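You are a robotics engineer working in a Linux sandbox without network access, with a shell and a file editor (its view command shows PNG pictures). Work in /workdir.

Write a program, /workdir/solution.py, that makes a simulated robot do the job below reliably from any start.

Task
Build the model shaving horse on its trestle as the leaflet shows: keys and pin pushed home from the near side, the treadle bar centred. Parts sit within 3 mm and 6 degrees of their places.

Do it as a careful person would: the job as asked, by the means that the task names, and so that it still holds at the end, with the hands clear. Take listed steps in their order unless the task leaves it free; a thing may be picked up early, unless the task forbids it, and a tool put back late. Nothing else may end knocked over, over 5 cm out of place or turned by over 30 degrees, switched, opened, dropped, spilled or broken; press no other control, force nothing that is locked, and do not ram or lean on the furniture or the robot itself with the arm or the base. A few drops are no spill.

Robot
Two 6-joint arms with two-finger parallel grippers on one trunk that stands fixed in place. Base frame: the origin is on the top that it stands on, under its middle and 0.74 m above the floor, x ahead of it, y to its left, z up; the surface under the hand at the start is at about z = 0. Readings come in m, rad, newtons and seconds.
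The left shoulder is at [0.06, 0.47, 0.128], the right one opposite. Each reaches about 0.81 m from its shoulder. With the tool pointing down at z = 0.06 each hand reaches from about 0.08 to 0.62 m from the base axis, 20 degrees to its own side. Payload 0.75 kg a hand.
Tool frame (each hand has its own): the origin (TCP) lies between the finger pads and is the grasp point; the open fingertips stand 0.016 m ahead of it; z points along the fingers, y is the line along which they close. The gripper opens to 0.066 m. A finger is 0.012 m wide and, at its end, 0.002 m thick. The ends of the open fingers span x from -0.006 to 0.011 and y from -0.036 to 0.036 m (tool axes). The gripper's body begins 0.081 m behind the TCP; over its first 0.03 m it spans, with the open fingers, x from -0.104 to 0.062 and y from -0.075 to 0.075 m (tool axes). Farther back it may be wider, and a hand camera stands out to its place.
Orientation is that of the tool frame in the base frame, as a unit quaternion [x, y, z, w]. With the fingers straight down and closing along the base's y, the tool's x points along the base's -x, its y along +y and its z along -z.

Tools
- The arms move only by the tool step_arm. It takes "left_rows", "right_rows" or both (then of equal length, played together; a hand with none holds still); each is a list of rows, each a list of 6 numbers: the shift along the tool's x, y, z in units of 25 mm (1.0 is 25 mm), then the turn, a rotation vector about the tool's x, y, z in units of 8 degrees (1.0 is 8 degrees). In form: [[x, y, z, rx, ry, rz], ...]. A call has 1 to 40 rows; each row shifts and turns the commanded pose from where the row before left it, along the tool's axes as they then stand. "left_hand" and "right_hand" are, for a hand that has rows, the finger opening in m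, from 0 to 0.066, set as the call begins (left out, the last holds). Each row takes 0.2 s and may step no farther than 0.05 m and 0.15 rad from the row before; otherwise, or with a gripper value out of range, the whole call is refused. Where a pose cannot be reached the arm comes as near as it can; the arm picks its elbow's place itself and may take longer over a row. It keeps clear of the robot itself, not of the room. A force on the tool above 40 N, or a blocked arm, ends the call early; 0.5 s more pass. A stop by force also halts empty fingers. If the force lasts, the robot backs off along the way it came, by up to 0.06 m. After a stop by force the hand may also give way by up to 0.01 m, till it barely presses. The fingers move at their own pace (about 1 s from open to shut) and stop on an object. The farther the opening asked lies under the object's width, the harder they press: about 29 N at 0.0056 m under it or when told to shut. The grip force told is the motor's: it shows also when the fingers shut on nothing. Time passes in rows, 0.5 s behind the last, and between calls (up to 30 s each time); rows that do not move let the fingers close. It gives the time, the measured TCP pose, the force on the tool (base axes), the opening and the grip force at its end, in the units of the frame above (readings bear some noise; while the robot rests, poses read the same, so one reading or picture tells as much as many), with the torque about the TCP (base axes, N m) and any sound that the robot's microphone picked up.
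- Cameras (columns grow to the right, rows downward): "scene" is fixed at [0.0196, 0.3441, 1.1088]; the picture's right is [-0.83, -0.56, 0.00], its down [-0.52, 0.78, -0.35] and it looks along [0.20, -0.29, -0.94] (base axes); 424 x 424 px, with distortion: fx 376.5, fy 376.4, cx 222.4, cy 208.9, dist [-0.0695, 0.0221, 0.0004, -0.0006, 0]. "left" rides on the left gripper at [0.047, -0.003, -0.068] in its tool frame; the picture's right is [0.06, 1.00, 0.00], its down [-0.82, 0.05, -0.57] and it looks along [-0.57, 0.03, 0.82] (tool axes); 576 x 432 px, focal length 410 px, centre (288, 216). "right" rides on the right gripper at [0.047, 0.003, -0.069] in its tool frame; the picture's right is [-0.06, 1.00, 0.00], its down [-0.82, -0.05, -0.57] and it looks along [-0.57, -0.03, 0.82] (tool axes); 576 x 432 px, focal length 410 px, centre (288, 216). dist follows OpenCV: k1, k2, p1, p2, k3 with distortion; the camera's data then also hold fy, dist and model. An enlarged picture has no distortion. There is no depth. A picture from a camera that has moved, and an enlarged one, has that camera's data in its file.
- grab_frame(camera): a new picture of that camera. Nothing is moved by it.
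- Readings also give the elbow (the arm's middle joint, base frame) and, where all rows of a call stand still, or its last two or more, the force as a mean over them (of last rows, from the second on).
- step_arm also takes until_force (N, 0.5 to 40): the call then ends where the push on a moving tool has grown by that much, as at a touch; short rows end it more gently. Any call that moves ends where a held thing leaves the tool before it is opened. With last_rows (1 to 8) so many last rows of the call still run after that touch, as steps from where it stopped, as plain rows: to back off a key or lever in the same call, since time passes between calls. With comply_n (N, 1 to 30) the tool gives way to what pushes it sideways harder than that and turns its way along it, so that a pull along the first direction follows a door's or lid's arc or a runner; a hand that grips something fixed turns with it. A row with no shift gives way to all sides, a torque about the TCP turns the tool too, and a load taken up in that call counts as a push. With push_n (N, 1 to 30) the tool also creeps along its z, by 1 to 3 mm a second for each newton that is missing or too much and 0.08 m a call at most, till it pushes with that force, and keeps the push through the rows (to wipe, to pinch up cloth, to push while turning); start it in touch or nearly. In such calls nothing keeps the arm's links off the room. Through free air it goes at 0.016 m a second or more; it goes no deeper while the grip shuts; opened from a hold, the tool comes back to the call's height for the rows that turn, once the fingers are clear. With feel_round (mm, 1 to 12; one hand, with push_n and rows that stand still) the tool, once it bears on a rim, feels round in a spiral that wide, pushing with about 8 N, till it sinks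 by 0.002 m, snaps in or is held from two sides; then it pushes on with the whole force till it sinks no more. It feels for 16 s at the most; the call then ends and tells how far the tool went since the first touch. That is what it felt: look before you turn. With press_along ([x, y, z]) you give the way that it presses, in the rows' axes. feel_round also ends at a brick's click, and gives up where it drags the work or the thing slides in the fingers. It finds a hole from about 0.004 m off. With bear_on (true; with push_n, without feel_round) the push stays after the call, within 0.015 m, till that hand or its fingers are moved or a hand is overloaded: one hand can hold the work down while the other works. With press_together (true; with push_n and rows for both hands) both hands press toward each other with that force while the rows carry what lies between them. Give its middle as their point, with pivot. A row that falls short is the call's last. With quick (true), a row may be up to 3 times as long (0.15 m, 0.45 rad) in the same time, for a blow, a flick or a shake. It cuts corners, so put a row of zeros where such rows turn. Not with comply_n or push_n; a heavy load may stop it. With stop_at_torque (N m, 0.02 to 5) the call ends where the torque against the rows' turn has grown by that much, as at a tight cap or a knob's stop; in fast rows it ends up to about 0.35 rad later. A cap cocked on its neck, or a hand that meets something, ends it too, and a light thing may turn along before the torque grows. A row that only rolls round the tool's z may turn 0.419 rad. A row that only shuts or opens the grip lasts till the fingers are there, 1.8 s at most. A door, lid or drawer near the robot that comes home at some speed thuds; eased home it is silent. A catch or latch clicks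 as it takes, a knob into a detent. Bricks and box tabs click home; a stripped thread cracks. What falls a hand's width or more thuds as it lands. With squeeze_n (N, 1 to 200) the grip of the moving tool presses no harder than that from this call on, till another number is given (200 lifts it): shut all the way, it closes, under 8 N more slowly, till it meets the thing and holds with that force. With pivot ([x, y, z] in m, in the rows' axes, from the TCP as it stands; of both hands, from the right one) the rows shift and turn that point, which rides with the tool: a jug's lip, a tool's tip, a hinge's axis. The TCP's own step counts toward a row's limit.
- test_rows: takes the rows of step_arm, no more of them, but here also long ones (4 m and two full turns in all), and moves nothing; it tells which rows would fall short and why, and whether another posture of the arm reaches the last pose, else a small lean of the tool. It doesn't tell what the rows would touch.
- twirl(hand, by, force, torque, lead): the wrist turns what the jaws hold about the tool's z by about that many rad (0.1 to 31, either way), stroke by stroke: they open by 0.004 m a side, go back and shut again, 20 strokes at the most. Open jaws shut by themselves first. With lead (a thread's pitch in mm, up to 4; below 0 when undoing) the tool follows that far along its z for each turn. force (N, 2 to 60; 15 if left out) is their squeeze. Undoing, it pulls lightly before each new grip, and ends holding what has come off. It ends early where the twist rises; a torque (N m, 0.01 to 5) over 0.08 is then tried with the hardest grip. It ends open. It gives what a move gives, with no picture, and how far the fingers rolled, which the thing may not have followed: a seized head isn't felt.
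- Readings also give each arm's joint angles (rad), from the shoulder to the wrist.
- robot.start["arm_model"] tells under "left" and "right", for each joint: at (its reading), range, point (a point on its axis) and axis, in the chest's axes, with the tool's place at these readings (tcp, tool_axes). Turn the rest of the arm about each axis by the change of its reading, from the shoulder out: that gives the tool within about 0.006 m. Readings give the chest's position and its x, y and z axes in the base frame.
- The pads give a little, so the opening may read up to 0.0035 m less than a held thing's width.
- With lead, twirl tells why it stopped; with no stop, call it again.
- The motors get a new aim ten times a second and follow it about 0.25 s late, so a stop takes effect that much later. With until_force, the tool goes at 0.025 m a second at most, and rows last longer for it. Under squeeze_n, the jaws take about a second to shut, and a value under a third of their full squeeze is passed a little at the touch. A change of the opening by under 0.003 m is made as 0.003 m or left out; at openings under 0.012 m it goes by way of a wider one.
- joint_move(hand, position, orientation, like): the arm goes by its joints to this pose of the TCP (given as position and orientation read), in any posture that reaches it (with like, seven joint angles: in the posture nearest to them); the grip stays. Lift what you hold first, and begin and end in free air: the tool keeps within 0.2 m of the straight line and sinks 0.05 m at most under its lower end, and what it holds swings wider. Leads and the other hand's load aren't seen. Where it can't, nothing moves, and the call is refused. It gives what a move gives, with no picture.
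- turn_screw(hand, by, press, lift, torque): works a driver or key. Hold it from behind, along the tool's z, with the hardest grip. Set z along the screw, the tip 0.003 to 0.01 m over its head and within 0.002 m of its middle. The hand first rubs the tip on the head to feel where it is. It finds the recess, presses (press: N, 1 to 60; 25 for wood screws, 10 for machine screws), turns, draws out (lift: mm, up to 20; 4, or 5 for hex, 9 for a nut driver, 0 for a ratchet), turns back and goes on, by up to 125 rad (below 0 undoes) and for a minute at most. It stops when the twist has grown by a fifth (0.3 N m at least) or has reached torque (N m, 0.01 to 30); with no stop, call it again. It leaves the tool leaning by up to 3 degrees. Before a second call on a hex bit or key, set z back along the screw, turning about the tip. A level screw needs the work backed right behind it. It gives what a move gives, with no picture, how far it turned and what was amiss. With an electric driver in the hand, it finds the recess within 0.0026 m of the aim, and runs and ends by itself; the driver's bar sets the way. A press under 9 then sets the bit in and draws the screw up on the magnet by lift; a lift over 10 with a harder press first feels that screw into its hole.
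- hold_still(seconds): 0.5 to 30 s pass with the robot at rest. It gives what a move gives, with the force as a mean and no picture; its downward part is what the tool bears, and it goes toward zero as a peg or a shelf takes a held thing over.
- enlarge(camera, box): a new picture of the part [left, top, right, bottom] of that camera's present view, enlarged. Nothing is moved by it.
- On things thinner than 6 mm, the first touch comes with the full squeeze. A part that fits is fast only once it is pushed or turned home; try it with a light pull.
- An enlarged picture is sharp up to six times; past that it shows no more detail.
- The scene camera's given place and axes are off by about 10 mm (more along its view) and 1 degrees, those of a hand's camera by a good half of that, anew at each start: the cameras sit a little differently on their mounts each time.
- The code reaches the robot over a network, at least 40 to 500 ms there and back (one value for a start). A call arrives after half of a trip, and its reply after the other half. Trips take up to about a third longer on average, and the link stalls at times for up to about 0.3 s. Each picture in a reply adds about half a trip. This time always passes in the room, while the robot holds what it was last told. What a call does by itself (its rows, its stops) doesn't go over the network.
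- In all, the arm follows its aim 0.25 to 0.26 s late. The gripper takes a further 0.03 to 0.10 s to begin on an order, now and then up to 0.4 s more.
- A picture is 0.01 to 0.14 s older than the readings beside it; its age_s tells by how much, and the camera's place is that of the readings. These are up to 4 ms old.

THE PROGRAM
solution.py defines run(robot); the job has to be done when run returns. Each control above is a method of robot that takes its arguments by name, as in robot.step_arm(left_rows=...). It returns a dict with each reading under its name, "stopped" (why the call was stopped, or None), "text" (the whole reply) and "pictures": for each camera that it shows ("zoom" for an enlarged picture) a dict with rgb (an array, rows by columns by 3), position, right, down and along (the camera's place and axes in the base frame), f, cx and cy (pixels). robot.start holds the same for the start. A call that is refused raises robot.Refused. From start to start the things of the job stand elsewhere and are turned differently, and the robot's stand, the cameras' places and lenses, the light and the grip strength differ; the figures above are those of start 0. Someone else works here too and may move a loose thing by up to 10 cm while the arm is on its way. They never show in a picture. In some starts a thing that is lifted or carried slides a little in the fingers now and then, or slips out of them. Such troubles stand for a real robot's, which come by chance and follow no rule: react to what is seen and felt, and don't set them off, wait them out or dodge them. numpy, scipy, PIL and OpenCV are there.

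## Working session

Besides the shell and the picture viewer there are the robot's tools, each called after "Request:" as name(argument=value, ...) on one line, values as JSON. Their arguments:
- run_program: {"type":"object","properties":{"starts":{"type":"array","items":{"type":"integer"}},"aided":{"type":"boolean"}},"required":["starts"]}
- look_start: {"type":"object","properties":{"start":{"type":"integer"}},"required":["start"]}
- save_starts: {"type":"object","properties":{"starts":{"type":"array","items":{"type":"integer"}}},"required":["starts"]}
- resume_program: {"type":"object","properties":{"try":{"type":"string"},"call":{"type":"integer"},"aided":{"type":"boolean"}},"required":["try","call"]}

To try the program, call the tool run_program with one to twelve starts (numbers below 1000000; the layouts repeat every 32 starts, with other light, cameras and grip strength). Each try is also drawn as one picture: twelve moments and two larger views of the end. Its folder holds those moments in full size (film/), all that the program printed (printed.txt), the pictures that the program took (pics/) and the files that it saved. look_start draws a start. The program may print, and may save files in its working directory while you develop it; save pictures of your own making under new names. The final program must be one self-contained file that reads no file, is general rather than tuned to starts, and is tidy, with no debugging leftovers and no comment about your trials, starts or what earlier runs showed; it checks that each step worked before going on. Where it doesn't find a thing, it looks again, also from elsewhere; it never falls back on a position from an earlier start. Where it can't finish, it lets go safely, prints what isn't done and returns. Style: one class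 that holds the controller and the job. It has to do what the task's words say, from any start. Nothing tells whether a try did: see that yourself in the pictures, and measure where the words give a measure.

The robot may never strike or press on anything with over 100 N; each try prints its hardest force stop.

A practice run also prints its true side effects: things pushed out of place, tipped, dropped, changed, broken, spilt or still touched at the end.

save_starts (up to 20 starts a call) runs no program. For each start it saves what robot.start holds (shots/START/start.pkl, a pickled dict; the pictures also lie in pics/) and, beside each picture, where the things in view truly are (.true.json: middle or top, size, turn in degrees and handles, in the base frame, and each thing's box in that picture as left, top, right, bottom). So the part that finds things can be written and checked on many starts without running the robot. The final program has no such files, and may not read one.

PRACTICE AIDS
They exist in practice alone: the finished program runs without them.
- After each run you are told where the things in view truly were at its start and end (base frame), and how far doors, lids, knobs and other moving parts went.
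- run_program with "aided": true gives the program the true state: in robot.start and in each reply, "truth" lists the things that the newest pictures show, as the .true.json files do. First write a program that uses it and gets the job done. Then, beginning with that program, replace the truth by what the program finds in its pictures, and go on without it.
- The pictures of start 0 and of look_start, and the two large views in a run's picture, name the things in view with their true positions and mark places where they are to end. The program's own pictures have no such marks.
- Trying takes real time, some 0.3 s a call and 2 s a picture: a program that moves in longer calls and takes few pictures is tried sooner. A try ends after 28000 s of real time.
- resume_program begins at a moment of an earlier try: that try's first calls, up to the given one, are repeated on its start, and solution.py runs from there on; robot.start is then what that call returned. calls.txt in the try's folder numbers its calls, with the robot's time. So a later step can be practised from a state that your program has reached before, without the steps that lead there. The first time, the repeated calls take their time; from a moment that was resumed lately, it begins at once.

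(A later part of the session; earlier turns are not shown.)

```bash
cd /workdir; head -12 /tmp/mon.txt; tail -n 32 /tmp/mon.txt | awk 'NR%6==1'; dmesg 2>/dev/null | tail -3; for s in 139 143; do tail -n 3 runs/036_start$s/log.txt | cut -c1-150; done; for s in 128 130 135 138 141 142; do tail -n1 runs/036_start$s/log.txt; done
```

```text
06:30:38 0.21 380 3604 30/00:02:27 
06:31:38 0.37 1306 2678 30/00:02:27 15/00:00:00 4/00:00:00 3/00:00:00 197/00:00:02 15/00:00:00 4/00:00:00 3/00:00:00 169/00:00:02 15/00:00:00 4/00:00:00 3/00:00:00 161/00:00:02 15/00:00:00 4/00:00:00 3/00:00:00 169/00:00:02 15/00:00:00 4/00:00:00 3/00:00:00 158/00:00:02 15/00:00:00 4/00:00:00 3/00:00:00 154/00:00:01 15/00:00:00 4/00:00:00 3/00:00:00 158/00:00:01 15/00:00:00 4/00:00:00 3/00:00:00 152/00:00:01 
06:32:38 3.26 2419 1565 30/00:02:28 15/00:00:00 4/00:00:00 3/00:00:00 586/00:00:17 15/00:00:00 4/00:00:00 3/00:00:00 246/00:00:14 15/00:00:00 4/00:00:00 3/00:00:00 247/00:00:13 15/00:00:00 4/00:00:00 3/00:00:00 400/00:00:14 15/00:00:00 4/00:00:00 3/00:00:00 244/00:00:12 15/00:00:00 4/00:00:00 3/00:00:00 242/00:00:09 15/00:00:00 4/00:00:00 3/00:00:00 249/00:00:12 15/00:00:00 4/00:00:00 3/00:00:00 247/00:00:11 
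06:33:38 10.80 3955 29 28/00:02:31 11/00:00:04 9/00:00:04 0/00:00:00 0/00:00:00 536/00:00:23 9/00:00:04 0/00:00:00 0/00:00:00 539/00:00:23 11/00:00:04 0/00:00:00 0/00:00:00 532/00:00:24 9/00:00:04 0/00:00:00 0/00:00:00 536/00:00:22 11/00:00:04 0/00:00:00 0/00:00:00 537/00:00:19 9/00:00:04 0/00:00:00 0/00:00:00 541/00:00:22 9/00:00:04 0/00:00:00 0/00:00:00 525/00:00:21 
06:34:38 7.85 3321 663 28/00:02:32 9/00:00:04 0/00:00:00 0/00:00:00 542/00:00:42 11/00:00:04 0/00:00:00 0/00:00:00 542/00:00:44 10/00:00:04 0/00:00:00 0/00:00:00 542/00:00:41 11/00:00:04 0/00:00:00 0/00:00:00 192/00:00:38 11/00:00:04 0/00:00:00 0/00:00:00 545/00:00:41 11/00:00:04 0/00:00:00 0/00:00:00 304/00:00:40 
06:35:38 6.73 3559 424 28/00:02:32 11/00:00:04 0/00:00:00 0/00:00:00 543/00:01:02 11/00:00:04 0/00:00:00 0/00:00:00 542/00:01:03 11/00:00:04 0/00:00:00 0/00:00:00 542/00:01:01 11/00:00:04 0/00:00:00 0/00:00:00 542/00:00:58 11/00:00:04 0/00:00:00 0/00:00:00 540/00:01:00 11/00:00:04 0/00:00:00 0/00:00:00 558/00:01:00 
06:36:39 5.13 1681 2303 28/00:02:32 12/00:00:04 0/00:00:00 0/00:00:00 175/00:01:23 12/00:00:04 0/00:00:00 0/00:00:00 183/00:01:16 11/00:00:04 0/00:00:00 0/00:00:00 542/00:01:29 12/00:00:04 0/00:00:00 0/00:00:00 179/00:01:12 11/00:00:04 0/00:00:00 0/00:00:00 181/00:01:16 11/00:00:04 0/00:00:00 0/00:00:00 177/00:01:23 
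06:37:39 2.76 1358 2626 28/00:02:33 12/00:00:04 0/00:00:00 0/00:00:00 179/00:01:29 12/00:00:04 0/00:00:00 0/00:00:00 183/00:01:24 12/00:00:04 0/00:00:00 0/00:00:00 179/00:01:38 12/00:00:05 0/00:00:00 0/00:00:00 179/00:01:18 12/00:00:04 0/00:00:00 0/00:00:00 187/00:01:23 12/00:00:04 0/00:00:00 0/00:00:00 182/00:01:31 
06:38:39 1.77 1392 2592 28/00:02:33 12/00:00:05 0/00:00:00 0/00:00:00 179/00:01:36 12/00:00:05 0/00:00:00 0/00:00:00 202/00:01:32 12/00:00:05 0/00:00:00 0/00:00:00 184/00:01:47 12/00:00:05 0/00:00:00 0/00:00:00 180/00:01:26 12/00:00:05 0/00:00:00 0/00:00:00 190/00:01:31 12/00:00:05 0/00:00:00 0/00:00:00 182/00:01:38 
06:39:39 1.86 1355 2629 28/00:02:34 12/00:00:05 0/00:00:00 0/00:00:00 202/00:01:45 12/00:00:05 0/00:00:00 0/00:00:00 203/00:01:46 12/00:00:05 0/00:00:00 0/00:00:00 184/00:01:56 12/00:00:05 0/00:00:00 0/00:00:00 180/00:01:38 12/00:00:05 0/00:00:00 0/00:00:00 168/00:01:45 12/00:00:05 0/00:00:00 0/00:00:00 182/00:01:47 
06:40:39 1.93 1364 2619 28/00:02:34 12/00:00:05 0/00:00:00 0/00:00:00 202/00:01:59 12/00:00:05 0/00:00:00 0/00:00:00 203/00:01:53 12/00:00:05 0/00:00:00 0/00:00:00 187/00:02:13 12/00:00:06 0/00:00:00 0/00:00:00 171/00:01:48 12/00:00:06 0/00:00:00 0/00:00:00 191/00:01:53 12/00:00:05 0/00:00:00 0/00:00:00 191/00:01:58 
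06:41:39 1.99 1362 2621 28/00:02:34 12/00:00:06 0/00:00:00 0/00:00:00 203/00:02:06 12/00:00:06 0/00:00:00 0/00:00:00 203/00:02:04 12/00:00:06 0/00:00:00 0/00:00:00 187/00:02:22 12/00:00:06 0/00:00:00 0/00:00:00 171/00:01:56 12/00:00:06 0/00:00:00 0/00:00:00 191/00:02:04 12/00:00:06 0/00:00:00 0/00:00:00 191/00:02:08 
06:33:38 10.80 3955 29 28/00:02:31 11/00:00:04 9/00:00:04 0/00:00:00 0/00:00:00 536/00:00:23 9/00:00:04 0/00:00:00 0/00:00:00 539/00:00:23 11/00:00:04 0/00:00:00 0/00:00:00 532/00:00:24 9/00:00:04 0/00:00:00 0/00:00:00 536/00:00:22 11/00:00:04 0/00:00:00 0/00:00:00 537/00:00:19 9/00:00:04 0/00:00:00 0/00:00:00 541/00:00:22 9/00:00:04 0/00:00:00 0/00:00:00 525/00:00:21 
06:39:39 1.86 1355 2629 28/00:02:34 12/00:00:05 0/00:00:00 0/00:00:00 202/00:01:45 12/00:00:05 0/00:00:00 0/00:00:00 203/00:01:46 12/00:00:05 0/00:00:00 0/00:00:00 184/00:01:56 12/00:00:05 0/00:00:00 0/00:00:00 180/00:01:38 12/00:00:05 0/00:00:00 0/00:00:00 168/00:01:45 12/00:00:05 0/00:00:00 0/00:00:00 182/00:01:47 
06:45:39 1.99 1462 2521 28/00:02:36 12/00:00:07 0/00:00:00 0/00:00:00 207/00:02:50 12/00:00:07 0/00:00:00 0/00:00:00 209/00:02:52 12/00:00:07 0/00:00:00 0/00:00:00 188/00:03:08 12/00:00:07 0/00:00:00 0/00:00:00 206/00:02:41 12/00:00:08 0/00:00:00 0/00:00:00 198/00:02:57 12/00:00:07 0/00:00:00 0/00:00:00 197/00:02:57 
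06:51:39 1.54 1611 2373 28/00:02:38 12/00:00:09 0/00:00:00 0/00:00:00 208/00:03:58 12/00:00:09 0/00:00:00 0/00:00:00 202/00:04:15 12/00:00:09 0/00:00:00 0/00:00:00 212/00:04:18 12/00:00:09 0/00:00:00 0/00:00:00 183/00:03:56 12/00:00:10 0/00:00:00 0/00:00:00 340/00:03:46 12/00:00:09 0/00:00:00 0/00:00:00 209/00:04:11 
06:57:40 0.90 1145 2838 28/00:02:41 12/00:00:11 12/00:00:11 0/00:00:00 0/00:00:00 212/00:05:28 12/00:00:11 0/00:00:00 0/00:00:00 209/00:05:04 12/00:00:13 0/00:00:00 0/00:00:00 169/00:04:36 13/00:00:11 0/00:00:00 0/00:00:00 227/00:05:15 
07:03:40 0.22 381 3603 28/00:02:44 13/00:00:13 
[0 0s] > explore
[88 88s]  - learn_arms True [39.8  5.1] -89.1 (23s)
[88 90s]  - find_walls  [74.4 64.6] 
[0 0s] > explore
[88 73s]  - learn_arms True [34.5  2.4] -89.4 (12s)
[88 75s]  - find_walls  [75.4 64.4] 
[1305 1682s] END
[1262 1642s] END
[1374 1922s] END
[1696 1737s] END
[1132 1433s] END
[1216 1553s] END
```

```bash
cd /workdir && ./ins 036 '' 10 | cut -c1-170
```

```text
128 riser L 118 +23 True 38(2.4|0.8) 18(0.2|0.7) 10(0.4|0.6) 1(0.1|0.8)
128 riser L 179 +28 True 38(1.2|0.9) 20(0.9|1.1) 10(0.7|1.5) 0(0.6|0.7)
128 bridge L 239 +33 True 64(0.5|0.6) 48(1.0|1.2) 36(1.2|0.9) 23(0.3|1.4) 7(0.6|1.6) 1(0.1|1.6)
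128 key L 337 +38 True 50(7.2|2.7) 38(1.6|1.3) 39(0.1|1.1) 31(0.9|1.2) 22(0.2|1.4) 13(1.1|0.8) 5(0.5|1.1) 2(0.4|0.7)
128 key L 457 +31 True 52(7.0|0.6) 39(0.3|0.4) 32(0.8|0.3) 22(0.9|0.5) 14(0.7|1.1) 4(0.5|1.2) 1(0.7|0.9)
128 lever L 540 +46 True 158(1.5|0.7) 138(0.6|0.5) 133(1.1|0.5) 118(1.1|0.2) 102(1.2|0.7) ..2.. 58(0.5|0.6) 44(0.8|0.9) 30(0.8|0.8) 15(0.5|0.1) 0(0.8|0.8)
128 pin R 618 +94 True 69(4.1|0.6) 57(3.7|1.9) 57(1.8|2.3) 55(2.3|2.9) W ..9.. W 51(2.3|1.2) 42(0.5|1.5) 35(0.3|1.3) 24(0.4|0.9)
128 pin L 736 +35 True 25(2.0|1.5) 23(2.1|2.1) W 22(1.4|1.5) 22(1.6|1.1) ..4.. 18(1.5|2.9) W 11(1.0|1.4) 6(0.5|1.4) 0(0.9|2.0)
128 treadle bar R 803 +30 True 79(5.0|1.0) 69(0.4|1.0) 64(0.6|0.7) 53(0.9|1.0) 45(0.4|1.0) 41(1.4|1.0)
128 treadle bar L 864 +20 True 41(2.5|1.1) 33(0.4|0.8) 24(0.2|0.9) 15(0.5|0.9) 6(0.2|1.0) -1(0.1|1.1)
128 head R 917 +32 True 64(2.2|0.5) 50(0.6|1.1) 38(0.6|1.6) 24(0.5|0.7) 10(0.1|0.6) 0(0.5|0.9)
128 key L 1017 +29 True 51(8.5|1.3) 38(0.4|1.1) 31(0.8|1.0) 22(0.4|0.7) 14(0.4|0.8) 4(0.7|0.9) 2(1.0|1.3)
128 seat R 1099 +28 True 41(1.6|0.8) 24(0.3|0.4) 14(0.2|0.8) 0(0.5|0.3)
128 pad R 1192 +28 True 28(0.8|0.5) 10(0.7|0.3) 1(0.3|0.8) 0(0.6|0.8)
130 riser L 118 +24 True 40(1.8|0.8) 19(0.1|0.9) 10(0.7|0.8) 1(0.9|0.8)
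130 riser L 181 +21 True 37(0.7|0.6) 18(0.1|0.9) 14(0.2|0.5) 1(0.4|0.3)
130 bridge L 234 +33 True 61(0.1|0.2) 46(0.6|0.9) 38(0.9|0.5) 22(0.3|0.9) 6(0.4|0.4) -0(0.6|0.6)
130 key L 335 +35 True 52(7.4|1.9) 38(1.0|2.1) 32(0.2|1.6) 23(0.8|1.4) 13(0.5|1.2) 6(0.2|2.1) 2(0.6|1.5)
130 key L 542 +35 True 52(6.4|1.4) 38(0.4|0.9) 30(0.8|1.0) 22(1.0|1.0) 12(0.6|2.1) 3(0.8|1.6) 2(0.4|1.4)
130 lever L 656 +50 True 159(1.9|0.3) 141(0.4|0.1) 129(0.6|0.2) 113(0.2|0.5) 99(0.9|0.9) ..2.. 57(1.3|1.3) 41(0.6|0.6) 27(1.3|0.7) 10(0.2|0.3) 0(1.2|0.8)
130 pin R 738 +39 True 67(1.1|1.1) 57(0.7|1.4) 49(0.7|0.8) 41(0.7|1.1) 32(0.5|1.4) 24(0.5|1.3) 12(0.8|1.1) 3(0.7|1.1) 0(0.6|1.5)
130 treadle bar R 811 +25 True 79(6.7|1.3) 70(0.9|1.4) 62(0.8|1.1) 52(1.0|1.2) 44(2.1|1.6)
130 treadle bar L 865 +21 True 38(2.2|1.1) 29(0.7|1.1) 20(1.2|0.5) 12(0.6|0.4) 4(1.2|0.7) -0(0.4|1.0)
130 treadle bar L 910 +9 True 6(0.4|1.8) 0(0.8|1.9)
130 head R 952 +35 True 64(3.5|1.2) 50(0.7|1.6) 38(0.6|1.7) 29(0.9|2.5) W 21(0.2|2.1) 7(0.1|2.3) 0(0.8|2.6)
130 key L 1023 +35 True 51(6.0|1.1) 38(0.5|1.0) 33(0.6|1.0) 24(1.0|0.8) 15(0.6|1.3) 5(1.0|0.6) 2(0.9|1.5)
130 seat R 1109 +27 True 42(1.5|0.4) 24(0.3|0.3) 15(0.1|0.1) 0(0.5|0.6) 0(0.6|0.6)
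130 pad R 1171 +20 True 27(0.8|0.1) 10(0.5|0.6) 2(0.4|0.4) 0(0.1|0.9)
135 riser L 118 +26 True 36(1.0|0.2) 19(0.6|0.8) 9(0.1|0.4) 1(0.2|0.4)
135 riser L 180 +24 True 36(1.2|0.8) 18(0.9|0.7) 10(0.6|0.4) 1(0.2|0.5)
135 bridge L 236 +30 True 64(1.2|0.9) 48(0.7|0.4) 38(0.4|0.8) 22(0.5|0.4) 6(0.3|0.4) 0(0.3|0.5)
135 key L 332 +54 True 52(1.4|2.4) 38(4.4|5.6) 39(4.2|2.9) 40(0.5|1.9) 31(1.2|2.4) 21(0.3|2.7) 13(0.2|2.6) 5(0.8|2.3) 2(1.2|2.6)
135 key L 469 +30 True 53(4.9|0.4) 39(0.2|0.1) 30(0.4|0.9) 22(0.5|0.7) 12(0.7|0.3) 4(0.9|0.4) 2(1.8|0.4)
135 lever L 553 +86 False 160(6.3|6.5) 139(6.2|8.1) 141(3.8|6.1) 140(1.7|7.7) 135(3.8|9.1) ..10.. 129(5.0|12.2) 134(2.1|12.2) 130(4.0|12.3) W 129(4.1|12.8)
135 lever L 646 +97 True 159(7.2|9.2) 138(3.1|9.8) 139(3.1|10.4) 142(7.2|7.7) 141(3.5|6.4) ..9.. 50(0.5|3.6) 35(0.9|2.6) 19(1.1|3.1) 5(0.6|2.1) -1(3.6|1.3)
135 pin R 783 +39 True 68(4.1|1.9) 57(0.4|1.7) 50(1.0|0.9) 41(0.6|1.3) 32(0.5|1.6) 23(0.3|0.6) 15(0.8|1.2) 6(0.3|0.9) -0(0.6|0.9)
135 treadle bar R 855 +28 True 83(3.6|0.5) 69(0.2|0.9) 63(4.6|1.8) 59(1.3|1.4) 50(2.0|0.1) 42(1.1|0.5)
135 treadle bar L 911 +20 True 42(3.2|0.5) 37(0.4|0.8) 29(0.4|0.9) 19(0.6|0.3) 9(1.3|0.7) -0(1.5|0.7)
135 head R 1017 +34 True 62(0.4|0.4) 48(0.4|0.6) 41(0.3|0.5) 26(0.4|0.9) 12(0.4|0.4) 0(0.2|0.2)
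135 key L 1116 +36 True 52(7.0|0.7) 38(1.2|0.2) 39(0.1|0.9) 31(0.9|0.7) 23(1.2|0.2) 14(0.3|1.3) 6(0.1|0.9) 2(0.8|0.7)
135 seat R 1201 +31 True 42(1.4|0.4) 25(0.8|1.3) 15(0.4|1.0) 1(0.5|0.9) 0(0.6|0.6)
135 pad R 1269 +22 True 28(1.4|0.1) 10(0.6|0.4) 0(0.6|0.8) 0(0.4|0.4)
138 riser L 119 +21 True 38(0.4|1.6) 18(0.2|2.3) 10(0.3|2.3) 1(0.4|1.8)
138 riser L 182 +23 True 36(2.9|1.5) 18(0.2|2.0) 9(0.4|2.0) 1(0.8|1.3)
138 bridge L 239 +29 True 66(1.5|2.1) 47(0.8|2.6) 36(0.4|1.7) 22(0.0|2.0) 7(0.6|2.9) 0(1.6|2.8)
138 key L 337 +35 True 54(7.1|1.7) 39(0.7|1.7) 30(1.6|1.7) 22(0.4|1.2) 14(0.1|1.4) 4(0.6|1.8) 1(0.3|1.9)
138 key L 455 +30 True 52(7.0|0.4) 39(0.8|1.1) 32(0.4|0.9) 22(0.1|1.1) 15(0.5|0.4) 4(0.4|0.5) 2(0.6|0.4)
138 lever L 535 +46 True 161(2.6|0.9) 140(0.8|1.1) 131(0.5|0.8) 116(0.6|0.4) 102(0.7|0.4) ..2.. 59(0.3|0.5) 44(0.4|0.6) 30(0.9|0.8) 13(0.7|0.9) 0(0.8|0.9)
138 pin R 613 +37 True 67(3.6|0.2) 57(0.4|0.5) 49(0.8|0.2) 41(0.7|0.4) 32(0.5|0.4) 23(0.7|0.9) 15(0.8|0.4) 6(1.4|0.7) 0(2.8|0.9)
138 treadle bar R 682 +31 True 80(7.8|1.7) 70(0.8|2.1) 62(1.6|1.0) 53(0.8|1.6) 44(0.8|0.8)
138 treadle bar L 742 +11 False 34(1.6|1.6) 26(1.6|1.0) STOP
141 riser L 121 +31 True 37(0.9|1.3) 18(0.4|1.3) 14(0.8|2.2) W 8(1.0|1.2) 0(0.6|1.8)
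141 riser L 192 +21 True 40(2.2|1.7) 18(0.1|1.6) 10(0.7|1.4) 1(0.3|1.1)
141 bridge L 247 +36 True 64(2.7|2.8) 48(0.9|3.5) 44(1.8|3.5) W 37(0.8|2.7) 20(1.5|2.4) 2(0.6|3.2) 0(1.5|3.1)
141 key L 352 +44 True 53(6.6|2.4) 38(2.5|2.2) 39(1.0|1.9) 33(0.9|1.4) 24(0.8|2.3) 15(0.6|2.4) 8(0.6|2.2) 2(0.8|2.6)
141 key L 483 +36 True 52(6.1|1.1) 39(1.6|1.3) 31(0.4|0.9) 20(0.6|1.5) 13(0.6|1.4) 4(0.2|1.0) 3(0.6|0.8) W 1(0.6|1.1)
141 lever L 574 +53 True 158(7.2|0.6) 137(1.3|0.2) 134(1.0|0.9) 119(1.9|1.0) 105(1.4|0.7) ..3.. 52(2.1|1.8) 37(2.7|1.7) 26(2.5|1.0) 14(2.4|0.9) 0(0.7|1.0)
141 pin R 659 +41 True 66(3.3|1.9) 58(1.5|2.1) 49(0.8|1.9) 42(0.5|1.4) 33(0.4|1.0) 25(0.2|1.2) 16(0.4|1.5) 8(0.7|1.1) 0(0.8|0.5)
141 treadle bar R 737 +34 True 80(8.5|1.6) 68(1.5|1.6) 62(0.5|1.8) 54(0.6|2.0) 45(0.6|1.0) 41(0.7|1.2)
141 treadle bar L 803 +21 True 41(1.1|0.4) 33(0.9|0.6) 26(0.5|0.6) 17(0.9|0.9) 7(1.2|1.5) 1(1.0|0.6)
141 head R 887 +43 True 63(2.6|0.8) 49(2.1|1.8) 47(0.5|1.1) 41(2.2|1.1) 25(0.3|1.5) 12(0.4|1.7) 0(0.7|2.0)
142 riser L 120 +31 True 35(1.2|1.2) 21(0.7|1.6) 16(1.0|1.7) W 10(0.4|1.2) 1(0.3|1.2)
142 riser L 187 +26 True 37(1.1|0.9) 17(1.3|0.9) 12(1.0|1.9) 1(0.4|1.4)
142 bridge L 245 +37 True 62(1.5|1.8) 46(0.4|1.4) 42(0.9|1.3) W 33(0.5|1.9) 21(0.9|2.1) 6(0.8|0.3) 0(0.5|0.6)
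142 key L 348 +50 True 50(6.1|2.6) 39(1.1|2.6) 39(1.2|2.2) 34(1.7|2.4) 31(2.0|3.2) ..2.. 32(1.7|2.4) 24(1.3|2.1) 14(0.5|1.9) 6(1.0|1.9) 3(1.2|2.4)
142 key L 483 +28 True 52(6.2|1.2) 38(0.2|1.4) 31(1.0|1.2) 20(1.3|1.7) 13(0.1|1.4) 2(0.3|1.8)
142 lever L 566 +59 True 160(1.8|1.0) 144(2.2|1.4) 140(1.3|0.9) 130(0.2|0.7) 114(0.5|1.4) ..3.. 52(0.8|0.9) 37(0.6|1.6) 20(1.1|0.9) 5(1.6|1.7) -0(1.4|1.5)
142 pin R 657 +39 True 67(6.7|1.7) 57(0.6|1.3) 50(0.4|1.5) 40(1.3|1.8) 33(1.0|1.9) 26(0.3|1.8) 17(0.3|2.2) 8(0.1|2.1) -0(1.0|1.2)
142 treadle bar R 731 +26 True 80(6.2|1.1) 69(0.7|0.7) 64(2.0|0.6) 57(1.2|0.1) 48(1.7|1.4) 41(0.3|0.1)
142 treadle bar R 794 +20 True 41(2.8|0.9) 31(0.4|0.3) 22(0.4|0.9) 14(0.7|0.9) 6(0.2|1.0) -1(0.4|1.1)
142 head R 875 +26 True 59(3.9|1.6) 48(0.9|1.1) 40(0.3|1.6) 27(0.4|1.3) 11(0.7|1.8) 0(1.7|1.1)
142 key R 966 +35 True 55(1.6|1.1) 38(1.4|1.2) 31(1.0|0.5) 24(2.0|0.5) 16(0.1|0.9) 7(0.6|0.8) 2(0.6|0.8)
142 seat R 1052 +24 True 33(3.2|0.3) 24(0.4|0.2) 14(0.2|0.2) 0(0.2|0.4)
142 pad R 1110 +24 True 24(0.3|0.7) 10(0.6|0.6) 1(0.4|0.5) 0(0.3|0.4)
```

```bash
cd /workdir && W=190 ./lg 036_start138 715 900 | head -90
```

```text
717 glide R by [0.8 -19.5 34.9] left [0.3 1.1 -0.2][0.1 0.1 -0.2] 
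717 < release 
719 A False #118 sh 0.69/0.00 [0. 0.][0. 388.] arm [0. 0. 0.][0. 0. 0.] 
719 > examine treadle bar:started@[31.6 7.3 4.4]
725 find_depth #119 sh 0.27 [26.] depth 24.5 
725 < examine (10s)
725 depth 24.5 off [-0.3 -0. -1.2] ang [2.2 0. -2.1] ERR [1.8 19.8 0.] 
725 check treadle bar:started@[33.7 7.1 4.2] depth 24.5 (10s)
726 === checkpoint 726 treadle bar
726 plan_onward treadle bar:started@[33.7 7.1 4.2] L cost 3.1 at [0. 60.4 -8.3] z [-0.6 -0.5 -0.6] w 9 side 1 end 0 
726 > pick L treadle bar:started@[33.7 7.1 4.2]
730 find_depth #120 sh 0.58 [12.] depth 44.3 
732 approach L left [0. -0.1 -1.1][-0.1 -0.2 -0.1] 
733 glide L by [-12.8 -10.5 -12.4] left [-4.1 -2.1 1.5][0.1 -0.1 -0.7] 
734 find_depth #121 sh 0.00 [0.] depth 35.7 
736 approach L left [-0. -0.1 -0.9][0.1 0.1 -0.2] 
739 squeeze gap 8.1 
740 fit_grip sh 0.31 gain 0.25 gap 8.1 [-0.9 1.7 -0.5][-0.9 0.2 0.9]#122 
740 < pick (15s)
742 look_on eyes [-6.6 -11.4 18.8] [15.9 -15.9 4.8] (12s)
742 > insert L
748 fit_grip sh 0.30 gain 0.05 gap 8.1 [-0.8 0.1 -0.2][-0. -0.4 0.1]#123 
748 A #124 sh 0.74/0.69 [7. 81. 70.][76. 330. 281.] arm [0.1 -0.6 0.7][0.2 0.4 0.3] grip [-0.9 -0.1 0.7][0. -1.3 -0.] creep 0.3 
748 depth 34.2 off [1.4 0. -0.7] ang [1.6 0.9 -0.3] ERR [1.5 10.2 0.6] 
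749 glide L by [9.2 1.5 -1.] left [1. 1.3 0.8][0.1 -0.3 -0.2] 
751 A #125 sh 0.73/0.65 [35. 69.][133. 305.] arm [0.2 0.9 -0.2][-0. 0.1 0.] grip [1.7 -0.7 -1.6][0.4 2.1 -0.3] creep 0.0 
751 depth 26.0 off [-0.5 0. 1.5] ang [-2. -0.6 -0.8] ERR [-0.2 9.1 -1.] 
752 STOP stopped in row 5 (left hand): the held thing left the tool; the commanded pose is now the Ad one
752 glide False L by [8.7 -0. 0.6] left [0.9 -2.4 2.5][-0.5 -0.1 0.3] 
753 < insert False (20s)
754 === checkpoint 754 treadle bar
754 > search treadle bar:lost@[34.3 7.5 0.5]
762 find False treadle bar:loose 
805 find False treadle bar:loose 
846 find False treadle bar:loose 
846 < search False (78s)
846 > search treadle bar:loose
887 find False treadle bar:loose 
```

```bash
cd /workdir && W=190 ./lg 036_start141 935 1200 | grep -v -E 'approach' | head -90
```

```text
936 find_depth #155 sh 0.81 [131. 234.] depth -0.1 
936 depth -0.1 off [-0.9 0.1 0.] ang [-0. 0.2 0.1] ERR [-1.6 -0.3 -0.1] 
936 check head:built@[34.3 0.8 16.7] depth -0.1 
936 < build (148s)
936 > build 10
937 === checkpoint 937 key
937 > inspect key:loose@[29. -42.6 1.6]
942 locate #156 sh 0.87 col 0.46 m 77 d [-0.6 0. 0.][-0.1 -0.1 0.1] arm [0.6 -0. -1.1][0.3 0.4 -0.] 
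942 locate #157 sh 0.62 col 0.22 m 37 d [-1.3 -0.2 -0.][0. 0. -0.7] arm [1.3 0.2 0.2][-0. -0.4 0.1] 
942 < inspect 
942 plan key:loose@[28.9 -42.6 1.6] R cost 7.1 at [0. -23.7 12.9] z [0. 0. -1.] w 8 relay 
942 > pick R key:loose@[28.9 -42.6 1.6]
945 locate #158 sh 0.84 col 0.57 m 67 d [0.2 -0.2 0.][0. -0.1 0.] arm [-0.2 0.2 -1.6][-0.1 0.5 0.] 
948 glide R by [1. 0. -20.3] left [0.5 0.3 -0.4][0.1 -0.1 -0.4] 
949 locate #159 sh 0.85 col 0.71 m 71 d [0.1 -0. 0.][-0. -0.1 -0.1] arm [-0. 0. -0.][0. 0. 0.] 
956 squeeze gap 7.1 
957 glide R by [0. 0. 40.] left [1.4 0.3 -0.6][-0. -0.1 -0.4] 
958 fit_grip sh 0.84 gain 0.15 gap 7.1 [-0.4 -0.2 -0.][0.6 -0. 0.]#160 
958 < pick (7s)
958 > put_down R
965 glide R by [0.9 0.1 -13.6] left [-0.2 -1.5 -3.5][-0.3 0.1 -0.] 
965 > release R loose
969 glide R by [1.3 1.4 40.] left [0.9 -0.7 2.1][-0.1 -0. -0.2] 
969 < release 
969 < put_down (10s)
970 === checkpoint 970 key
970 > inspect key:loose@[19.7 -5.2 0.5]
973 locate #161 sh 0.90 col 0.89 m 86 d [0.6 0.4 -0.][0. 0. 0.8] arm [-0.6 -0.4 1.6][0. 0.1 -0.] 
973 locate #162 sh 0.52 col 0.76 m 27 d [1.5 0.4 0.][0.1 -0. 4.9] arm [-1.5 -0.4 -0.3][-0.5 0.6 -0.4] 
973 < inspect 
973 plan key:loose@[19.8 -5.2 0.5] L cost 3.3 at [0. -27. 12.] z [-0.2 -0.2 -1.] w 8 side 1 end 0 
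973 > pick L key:loose@[19.8 -5.2 0.5]
978 locate #163 sh 0.85 col -0.67 m 59 d [-0.6 -0.9 -0.][-0. 0.1 0.] arm [0.6 0.9 0.4][0.2 -0.3 -0.] 
978 < pick False 
986 find_trestle #164 sh 0.79 [34.1 -1.5] -95.3 
987 === checkpoint 987 key
987 > search key:lost@[19.8 -5.2 0.5]
993 find key:loose@[19.8 -5.3 0.5] 
993 < search 
993 > inspect key:loose@[19.8 -5.3 0.5]
996 locate #165 sh 0.89 col 0.87 m 85 d [0.2 0.6 -0.][0. 0. -0.] arm [-0.2 -0.6 1.4][-0.1 -0.2 0.] 
996 locate #166 sh 0.53 col 0.75 m 28 d [1. 0.5 0.][0.1 -0. 4.3] arm [-1. -0.5 -0.7][-0.6 0.4 -0.4] 
996 < inspect 
996 plan key:loose@[19.8 -5.2 0.5] L cost 3.3 at [0. -27. 12.] z [-0.2 -0.2 -1.] w 8 side 1 end 0 
996 > pick L key:loose@[19.8 -5.2 0.5]
1001 locate #167 sh 0.86 col -0.66 m 60 d [-0.6 -0.6 -0.][-0. 0.1 0.] arm [0.6 0.6 0.3][0.1 -0.3 -0.] 
1001 < pick False 
1009 find_trestle #168 sh 0.79 [34.1 -1.5] -95.3 (6s)
1010 === checkpoint 1010 key
1010 > search key:lost@[19.8 -5.2 0.5]
1016 find key:loose@[19.7 -5.3 0.5] 
1016 < search 
1016 > inspect key:loose@[19.7 -5.3 0.5]
1019 locate #169 sh 0.86 col 0.87 m 79 d [0.2 0.2 -0.][0. 0. 0.1] arm [-0.2 -0.2 0.8][-0.1 -0.1 0.] 
1019 locate #170 sh 0.52 col 0.75 m 27 d [1.2 0.5 0.][0.1 -0. 4.5] arm [-1.2 -0.5 -0.4][-0.5 0.4 -0.4] 
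1019 < inspect 
1019 plan key:loose@[19.8 -5.3 0.5] L cost 3.2 at [0. -27. 12.] z [-0.2 -0.2 -1.] w 8 side 1 end 0 
1019 > pick L key:loose@[19.8 -5.3 0.5]
1024 locate #171 sh 0.81 col -0.61 m 63 d [-0.4 -0.3 -0.][-0.1 -0. 0.2] arm [0.4 0.3 0.5][0.5 0. -0.] 
1024 < pick False 
1032 find_trestle #172 sh 0.79 [34.1 -1.5] -95.3 (6s)
1033 === checkpoint 1033 key
1033 > search key:lost@[19.8 -5.3 0.5]
1039 find key:loose@[19.7 -5.3 0.5] 
1039 < search 
1039 > inspect key:loose@[19.7 -5.3 0.5]
1042 locate #173 sh 0.88 col 0.88 m 84 d [0.2 0.9 -0.][-0. 0. -0.1] arm [-0.2 -0.9 1.3][-0. 0. 0.] 
1042 locate #174 sh 0.52 col 0.78 m 28 d [1.4 1. -0.][0.1 -0. 4.2] arm [-1.4 -1. 0.][-0.5 0.4 -0.3] 
1042 < inspect 
1042 plan key:loose@[19.8 -5.2 0.5] L cost 3.6 at [0. -25.4 12.6] z [-0.1 -0.1 -1.] w 8 side 1 end 0 
1042 > pick L key:loose@[19.8 -5.2 0.5]
1047 locate #175 sh 0.80 col 0.03 m 55 d [-0.3 -0.5 -0.][-0.1 0. -0.] arm [0.3 0.5 1.][0.2 -0.2 -0.] 
1050 glide L by [-3.4 -1.9 -18.7] left [0.1 1.6 -1.9][0.2 -0. 0.1] 
1051 locate #176 sh 0.77 col -0.69 m 52 d [-0.4 -0.3 0.2][-0.1 0.1 -0.1] arm [0. 0. -0.5][0. -0. 0.] 
1053 glide L by [5.7 4.2 39.4] left [0.9 -0. 2.][-0.1 0. 0.] 
1053 < pick False (7s)
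1061 find_trestle #177 sh 0.79 [34.1 -1.5] -95.3 (6s)
1062 === checkpoint 1062 key
1062 > search key:lost@[19.7 -5.3 0.5]
1068 find key:loose@[19.8 -5.3 0.5] 
1068 < search 
1068 > inspect key:loose@[19.8 -5.3 0.5]
1071 locate #178 sh 0.88 col 0.89 m 83 d [-0.2 0.6 -0.][0. 0. -0.1] arm [0.2 -0.6 1.3][-0.1 -0.1 -0.] 
1071 locate #179 sh 0.53 col 0.77 m 28 d [0.9 0.8 0.][0.1 -0. 4.1] arm [-0.9 -0.8 -0.2][-0.5 0.3 -0.4] 
1071 < inspect 
1071 plan key:loose@[19.8 -5.2 0.5] L cost 3.7 at [0. -19. 12.] z [-0.2 -0.2 -1.] w 8 side 1 end 0 
1071 > pick L key:loose@[19.8 -5.2 0.5]
1076 locate #180 sh 0.83 col -0.48 m 57 d [-0.4 -0.8 -0.][-0. 0.1 0.] arm [0.4 0.8 0.2][0.2 -0.3 -0.] 
1076 < pick False 
1084 find_trestle #181 sh 0.79 [34.1 -1.5] -95.3 (7s)
```

```bash
cd /workdir && cat ov; ./ov 036_start141 3 161 163 176 && cp /tmp/m.png /tmp/m1.png && ./ov 036_start138 3 118 119 120 121 122 125
```

```text
#!/bin/bash
# ov run cols n1 n2 ... -> /tmp/m.png
cd /workdir; python3 - "$@" <<'P'
import sys,glob,cv2,numpy as np
run,cols=sys.argv[1],int(sys.argv[2]); ims=[]
for n in sys.argv[3:]:
    side=n[-1] if n[-1] in 'ab' else ''; n=n.rstrip('ab')
    i=cv2.imread(glob.glob(f'runs/{run}*/ov/{int(n):03d}_*')[0])
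    if side: i=i[:,:576] if side=='a' else i[:,576:]
    i=np.ascontiguousarray(i); cv2.putText(i,n,(3,16),0,0.55,(0,255,255),2); ims.append(i)
w=max(i.shape[1] for i in ims); h=max(i.shape[0] for i in ims)
W=np.zeros((h*((len(ims)+cols-1)//cols),w*cols,3),np.uint8)
for k,i in enumerate(ims): W[k//cols*h:k//cols*h+i.shape[0],k%cols*w:k%cols*w+i.shape[1]]=i
cv2.imwrite('/tmp/m.png',W)
P
```

View /tmp/m1.png

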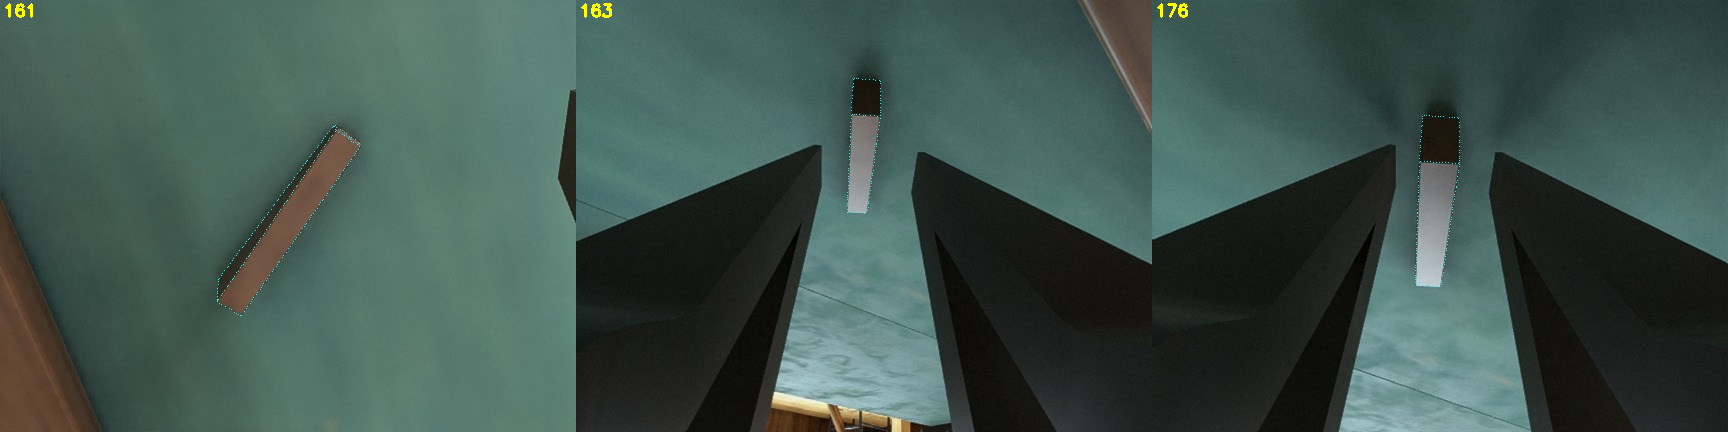

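View /tmp/m.png

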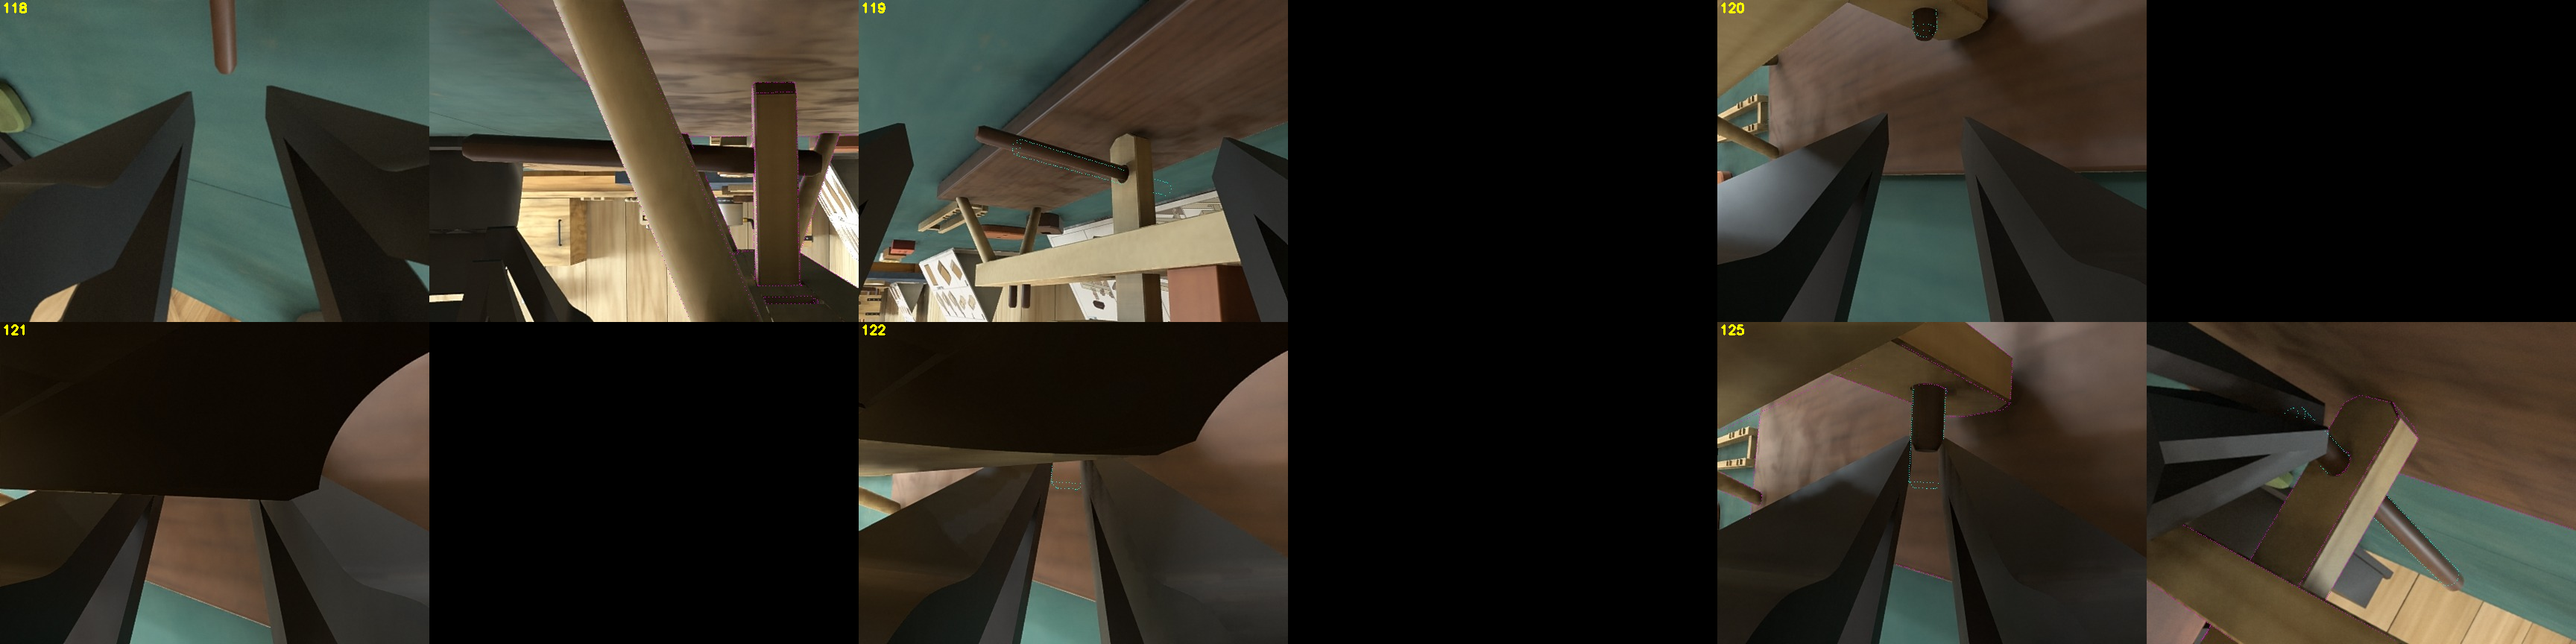

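```bash
cd /workdir && grep -l "left the tool" runs/*/log.txt runs/*/calls.txt 2>/dev/null; grep -h "left the tool" runs/0[23]*/log.txt | cut -c1-100; grep -h "TEXT" runs/03[3-6]*/log.txt | sed -E 's/^\[[0-9]+ [0-9]+s\] *//' | cut -c1-110 | sort | uniq -c | sort -rn | head; grep "fit_grip" runs/03[56]*/log.txt | sed -E 's/runs.//; s/.log.txt//; s/ +/ /g' | awk '{g=$0; sub(/.*gain /,"",g); if (g+0>0.3) print}' | cut -c1-150 | head -40
```

```text
runs/029_start3/log.txt
runs/032_start96/log.txt
runs/034_start104/log.txt
runs/036_start138/log.txt
[850 202s]  STOP stopped in row 8 (right hand): the held thing left the tool; the commanded pose is 
[211 391s]   STOP stopped in row 6 (left hand): the held thing left the tool; the commanded pose is 
[226 344s]  STOP stopped in row 4 (left hand): the held thing left the tool; the commanded pose is n
[297 407s]  STOP stopped in row 9 (left hand): the held thing left the tool; the commanded pose is n
[752 977s]   STOP stopped in row 5 (left hand): the held thing left the tool; the commanded pose is 
[987 1173s]   STOP stopped in row 10 (left hand): the held thing left the tool; the commanded pose i
[1118 1286s]   STOP stopped in row 10 (left hand): the held thing left the tool; the commanded pose 
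      2 TEXT heard: thud
      1 TEXT right hand out of reach, approached as far as the arm can: row 2 (row 2: the arm would meet the robot's b
      1 TEXT heard: thud, thud
035_start102:[113 206s] - fit_grip sh 0.83 gap 13.3 [0. 0.2 0. ][-0.1 0. -0.1]#6 
035_start102:[124 223s] - fit_grip sh 0.83 gap 13.3 [ 3.7 -0.1 0.7][ 0.1 3. -0.2]#7 
035_start102:[150 253s] - fit_grip sh 0.83 gap 13.3 [-0.2 0.2 0.8][-0.1 -0.3 -0.2]#10 
035_start102:[176 278s] - fit_grip sh 0.83 gap 13.3 [0.7 0. 1.8][ 0. 0.7 -0.1]#13 
035_start102:[242 338s] - fit_grip sh 0.78 gap 13.1 [-1.9 -0. 0.6][-0.2 -0.3 -0.4]#26 
035_start102:[268 371s] - fit_grip sh 0.82 gap 13.1 [ 0.3 -0.3 1.3][0.3 0.2 0.1]#28 
035_start102:[287 389s] - fit_grip sh 0.81 gap 13.1 [ 0.6 -0.2 1.4][0.2 0.5 0.1]#31 
035_start102:[290 391s] - fit_grip sh 0.79 gap 13.1 [ 2.9 -0.6 -1.4][ 0.5 3. -0. ]#33 
035_start102:[317 410s] - fit_grip sh 0.75 gap 43.5 [-0.4 -0.2 0.1][ 0.1 -0.2 0.2]#40 
035_start102:[386 489s] - fit_grip sh 0.79 gap 43.5 [ 0. 0. -1.1][-0.4 0. 0.1]#47 
035_start102:[398 500s] - fit_grip sh 0.79 gap 43.5 [ 0. 0. -1.2][-0.5 -0.1 0. ]#49 
035_start102:[433 537s] - fit_grip sh 0.83 gap 43.5 [ 0.3 0.2 -0.9][-0.7 0.4 -0.1]#53 
035_start102:[447 550s] - fit_grip sh 0.77 gap 43.5 [ 0. 0.3 -0.8][-0.7 0.1 -0.1]#55 
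035_start102:[456 560s] - fit_grip sh 0.84 gap 43.5 [-0.1 0.3 -0.3][-0.9 0.7 -0.1]#57 
035_start102:[469 572s] - fit_grip sh 0.74 gap 43.5 [ 0.4 0.2 -0.8][-0.4 0.2 -0.2]#59 
035_start102:[472 576s] - fit_grip sh 0.67 gap 43.5 [ 1.3 -0.7 -1.5][-2. -0.4 -0.3]#61 
035_start103:[112 201s] - fit_grip sh 0.78 gap 16.9 [ 0.2 -0.3 0.2][0.3 0. 0.1]#6 
035_start103:[142 241s] - fit_grip sh 0.68 gap 16.9 [0.3 0.4 1. ][-0.3 0.1 0.1]#9 
035_start103:[166 268s] - fit_grip sh 0.70 gap 16.9 [0.2 0.2 1.1][-0.2 0.1 0.2]#12 
035_start103:[191 296s] - fit_grip sh 0.67 gap 16.9 [-0.1 -0. 1.4][ 0. -0.1 0.2]#16 
035_start103:[226 322s] - fit_grip sh 0.79 gap 13.0 [ 0.7 -0.3 0.8][0.3 0.1 0.1]#25 
035_start103:[255 361s] - fit_grip sh 0.79 gap 13.0 [-1. 0.1 1.8][ 0.1 -0. -0.3]#28 
035_start103:[258 364s] - fit_grip sh 0.76 gap 13.0 [-2.6 0.3 -1.9][-0.1 -2.7 -0.3]#30 
035_start103:[283 382s] - fit_grip sh 0.68 gap 43.4 [-0.8 0.2 1.9][-0.2 -0.8 0.1]#37 
035_start103:[450 592s] - fit_grip sh 0.76 gap 43.4 [-0.2 -0. 3.2][ 0.1 -0.5 -0.2]#57 
035_start103:[456 599s] - fit_grip sh 0.76 gap 43.4 [-0.5 -0.2 1.7][ 0.3 -2.3 -0. ]#60 
035_start103:[489 633s] - fit_grip sh 0.84 gap 6.8 [ 0. -0.5 -6.5][ 2.5 -9. 0.7]#68 
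035_start103:[492 637s] - fit_grip sh 0.76 gap 6.8 [1. 0. 3.5][ 0. 4. -0.]#69 
035_start103:[526 665s] - fit_grip sh 0.73 gap 7.0 [ 1.3 0.2 -0.8][-0. -0.8 -0.5]#74 
035_start103:[562 706s] - fit_grip sh 0.64 gap 7.0 [-0.5 0.1 -0.3][-0.2 -1.7 -0.2]#77 
035_start103:[582 728s] - fit_grip sh 0.72 gap 7.0 [-1.8 0.1 0.9][-0.5 0.3 -0.1]#81 
035_start103:[633 800s] - fit_grip sh 0.80 gap 7.0 [-4.8 0. 4.8][-1.5 -7. 0.4]#97 
035_start103:[648 816s] - fit_grip sh 0.88 gap 7.0 [-0.3 -0. -0.3][-0.1 -2.2 0.2]#99 
035_start103:[659 830s] - fit_grip sh 0.89 gap 7.0 [-0.5 -0. -0.9][-0.1 -1.5 0.2]#101 
035_start103:[670 842s] - fit_grip sh 0.85 gap 7.0 [-0.9 0.1 -1.1][ 0.1 -1.2 -0.2]#103 
035_start103:[679 852s] - fit_grip sh 0.85 gap 7.0 [-0.9 0.1 -0.6][-0. -0.9 -0.1]#106 
035_start103:[686 860s] - fit_grip sh 0.86 gap 7.0 [-0.8 0.1 -0.2][-0.1 -0.3 0.1]#108 
035_start103:[706 885s] - fit_grip sh 0.78 gap 7.0 [ 0.7 -0. -0.8][-0. -1.6 0.1]#116 
035_start103:[771 944s] - fit_grip sh 0.90 gap 6.8 [-0.2 -0.4 -0. ][ 0. -0.9 0.2]#135 
035_start103:[775 950s] - fit_grip sh 0.89 gap 6.8 [-0.2 -0.1 0.2][-0. -0.1 0.1]#136 
```

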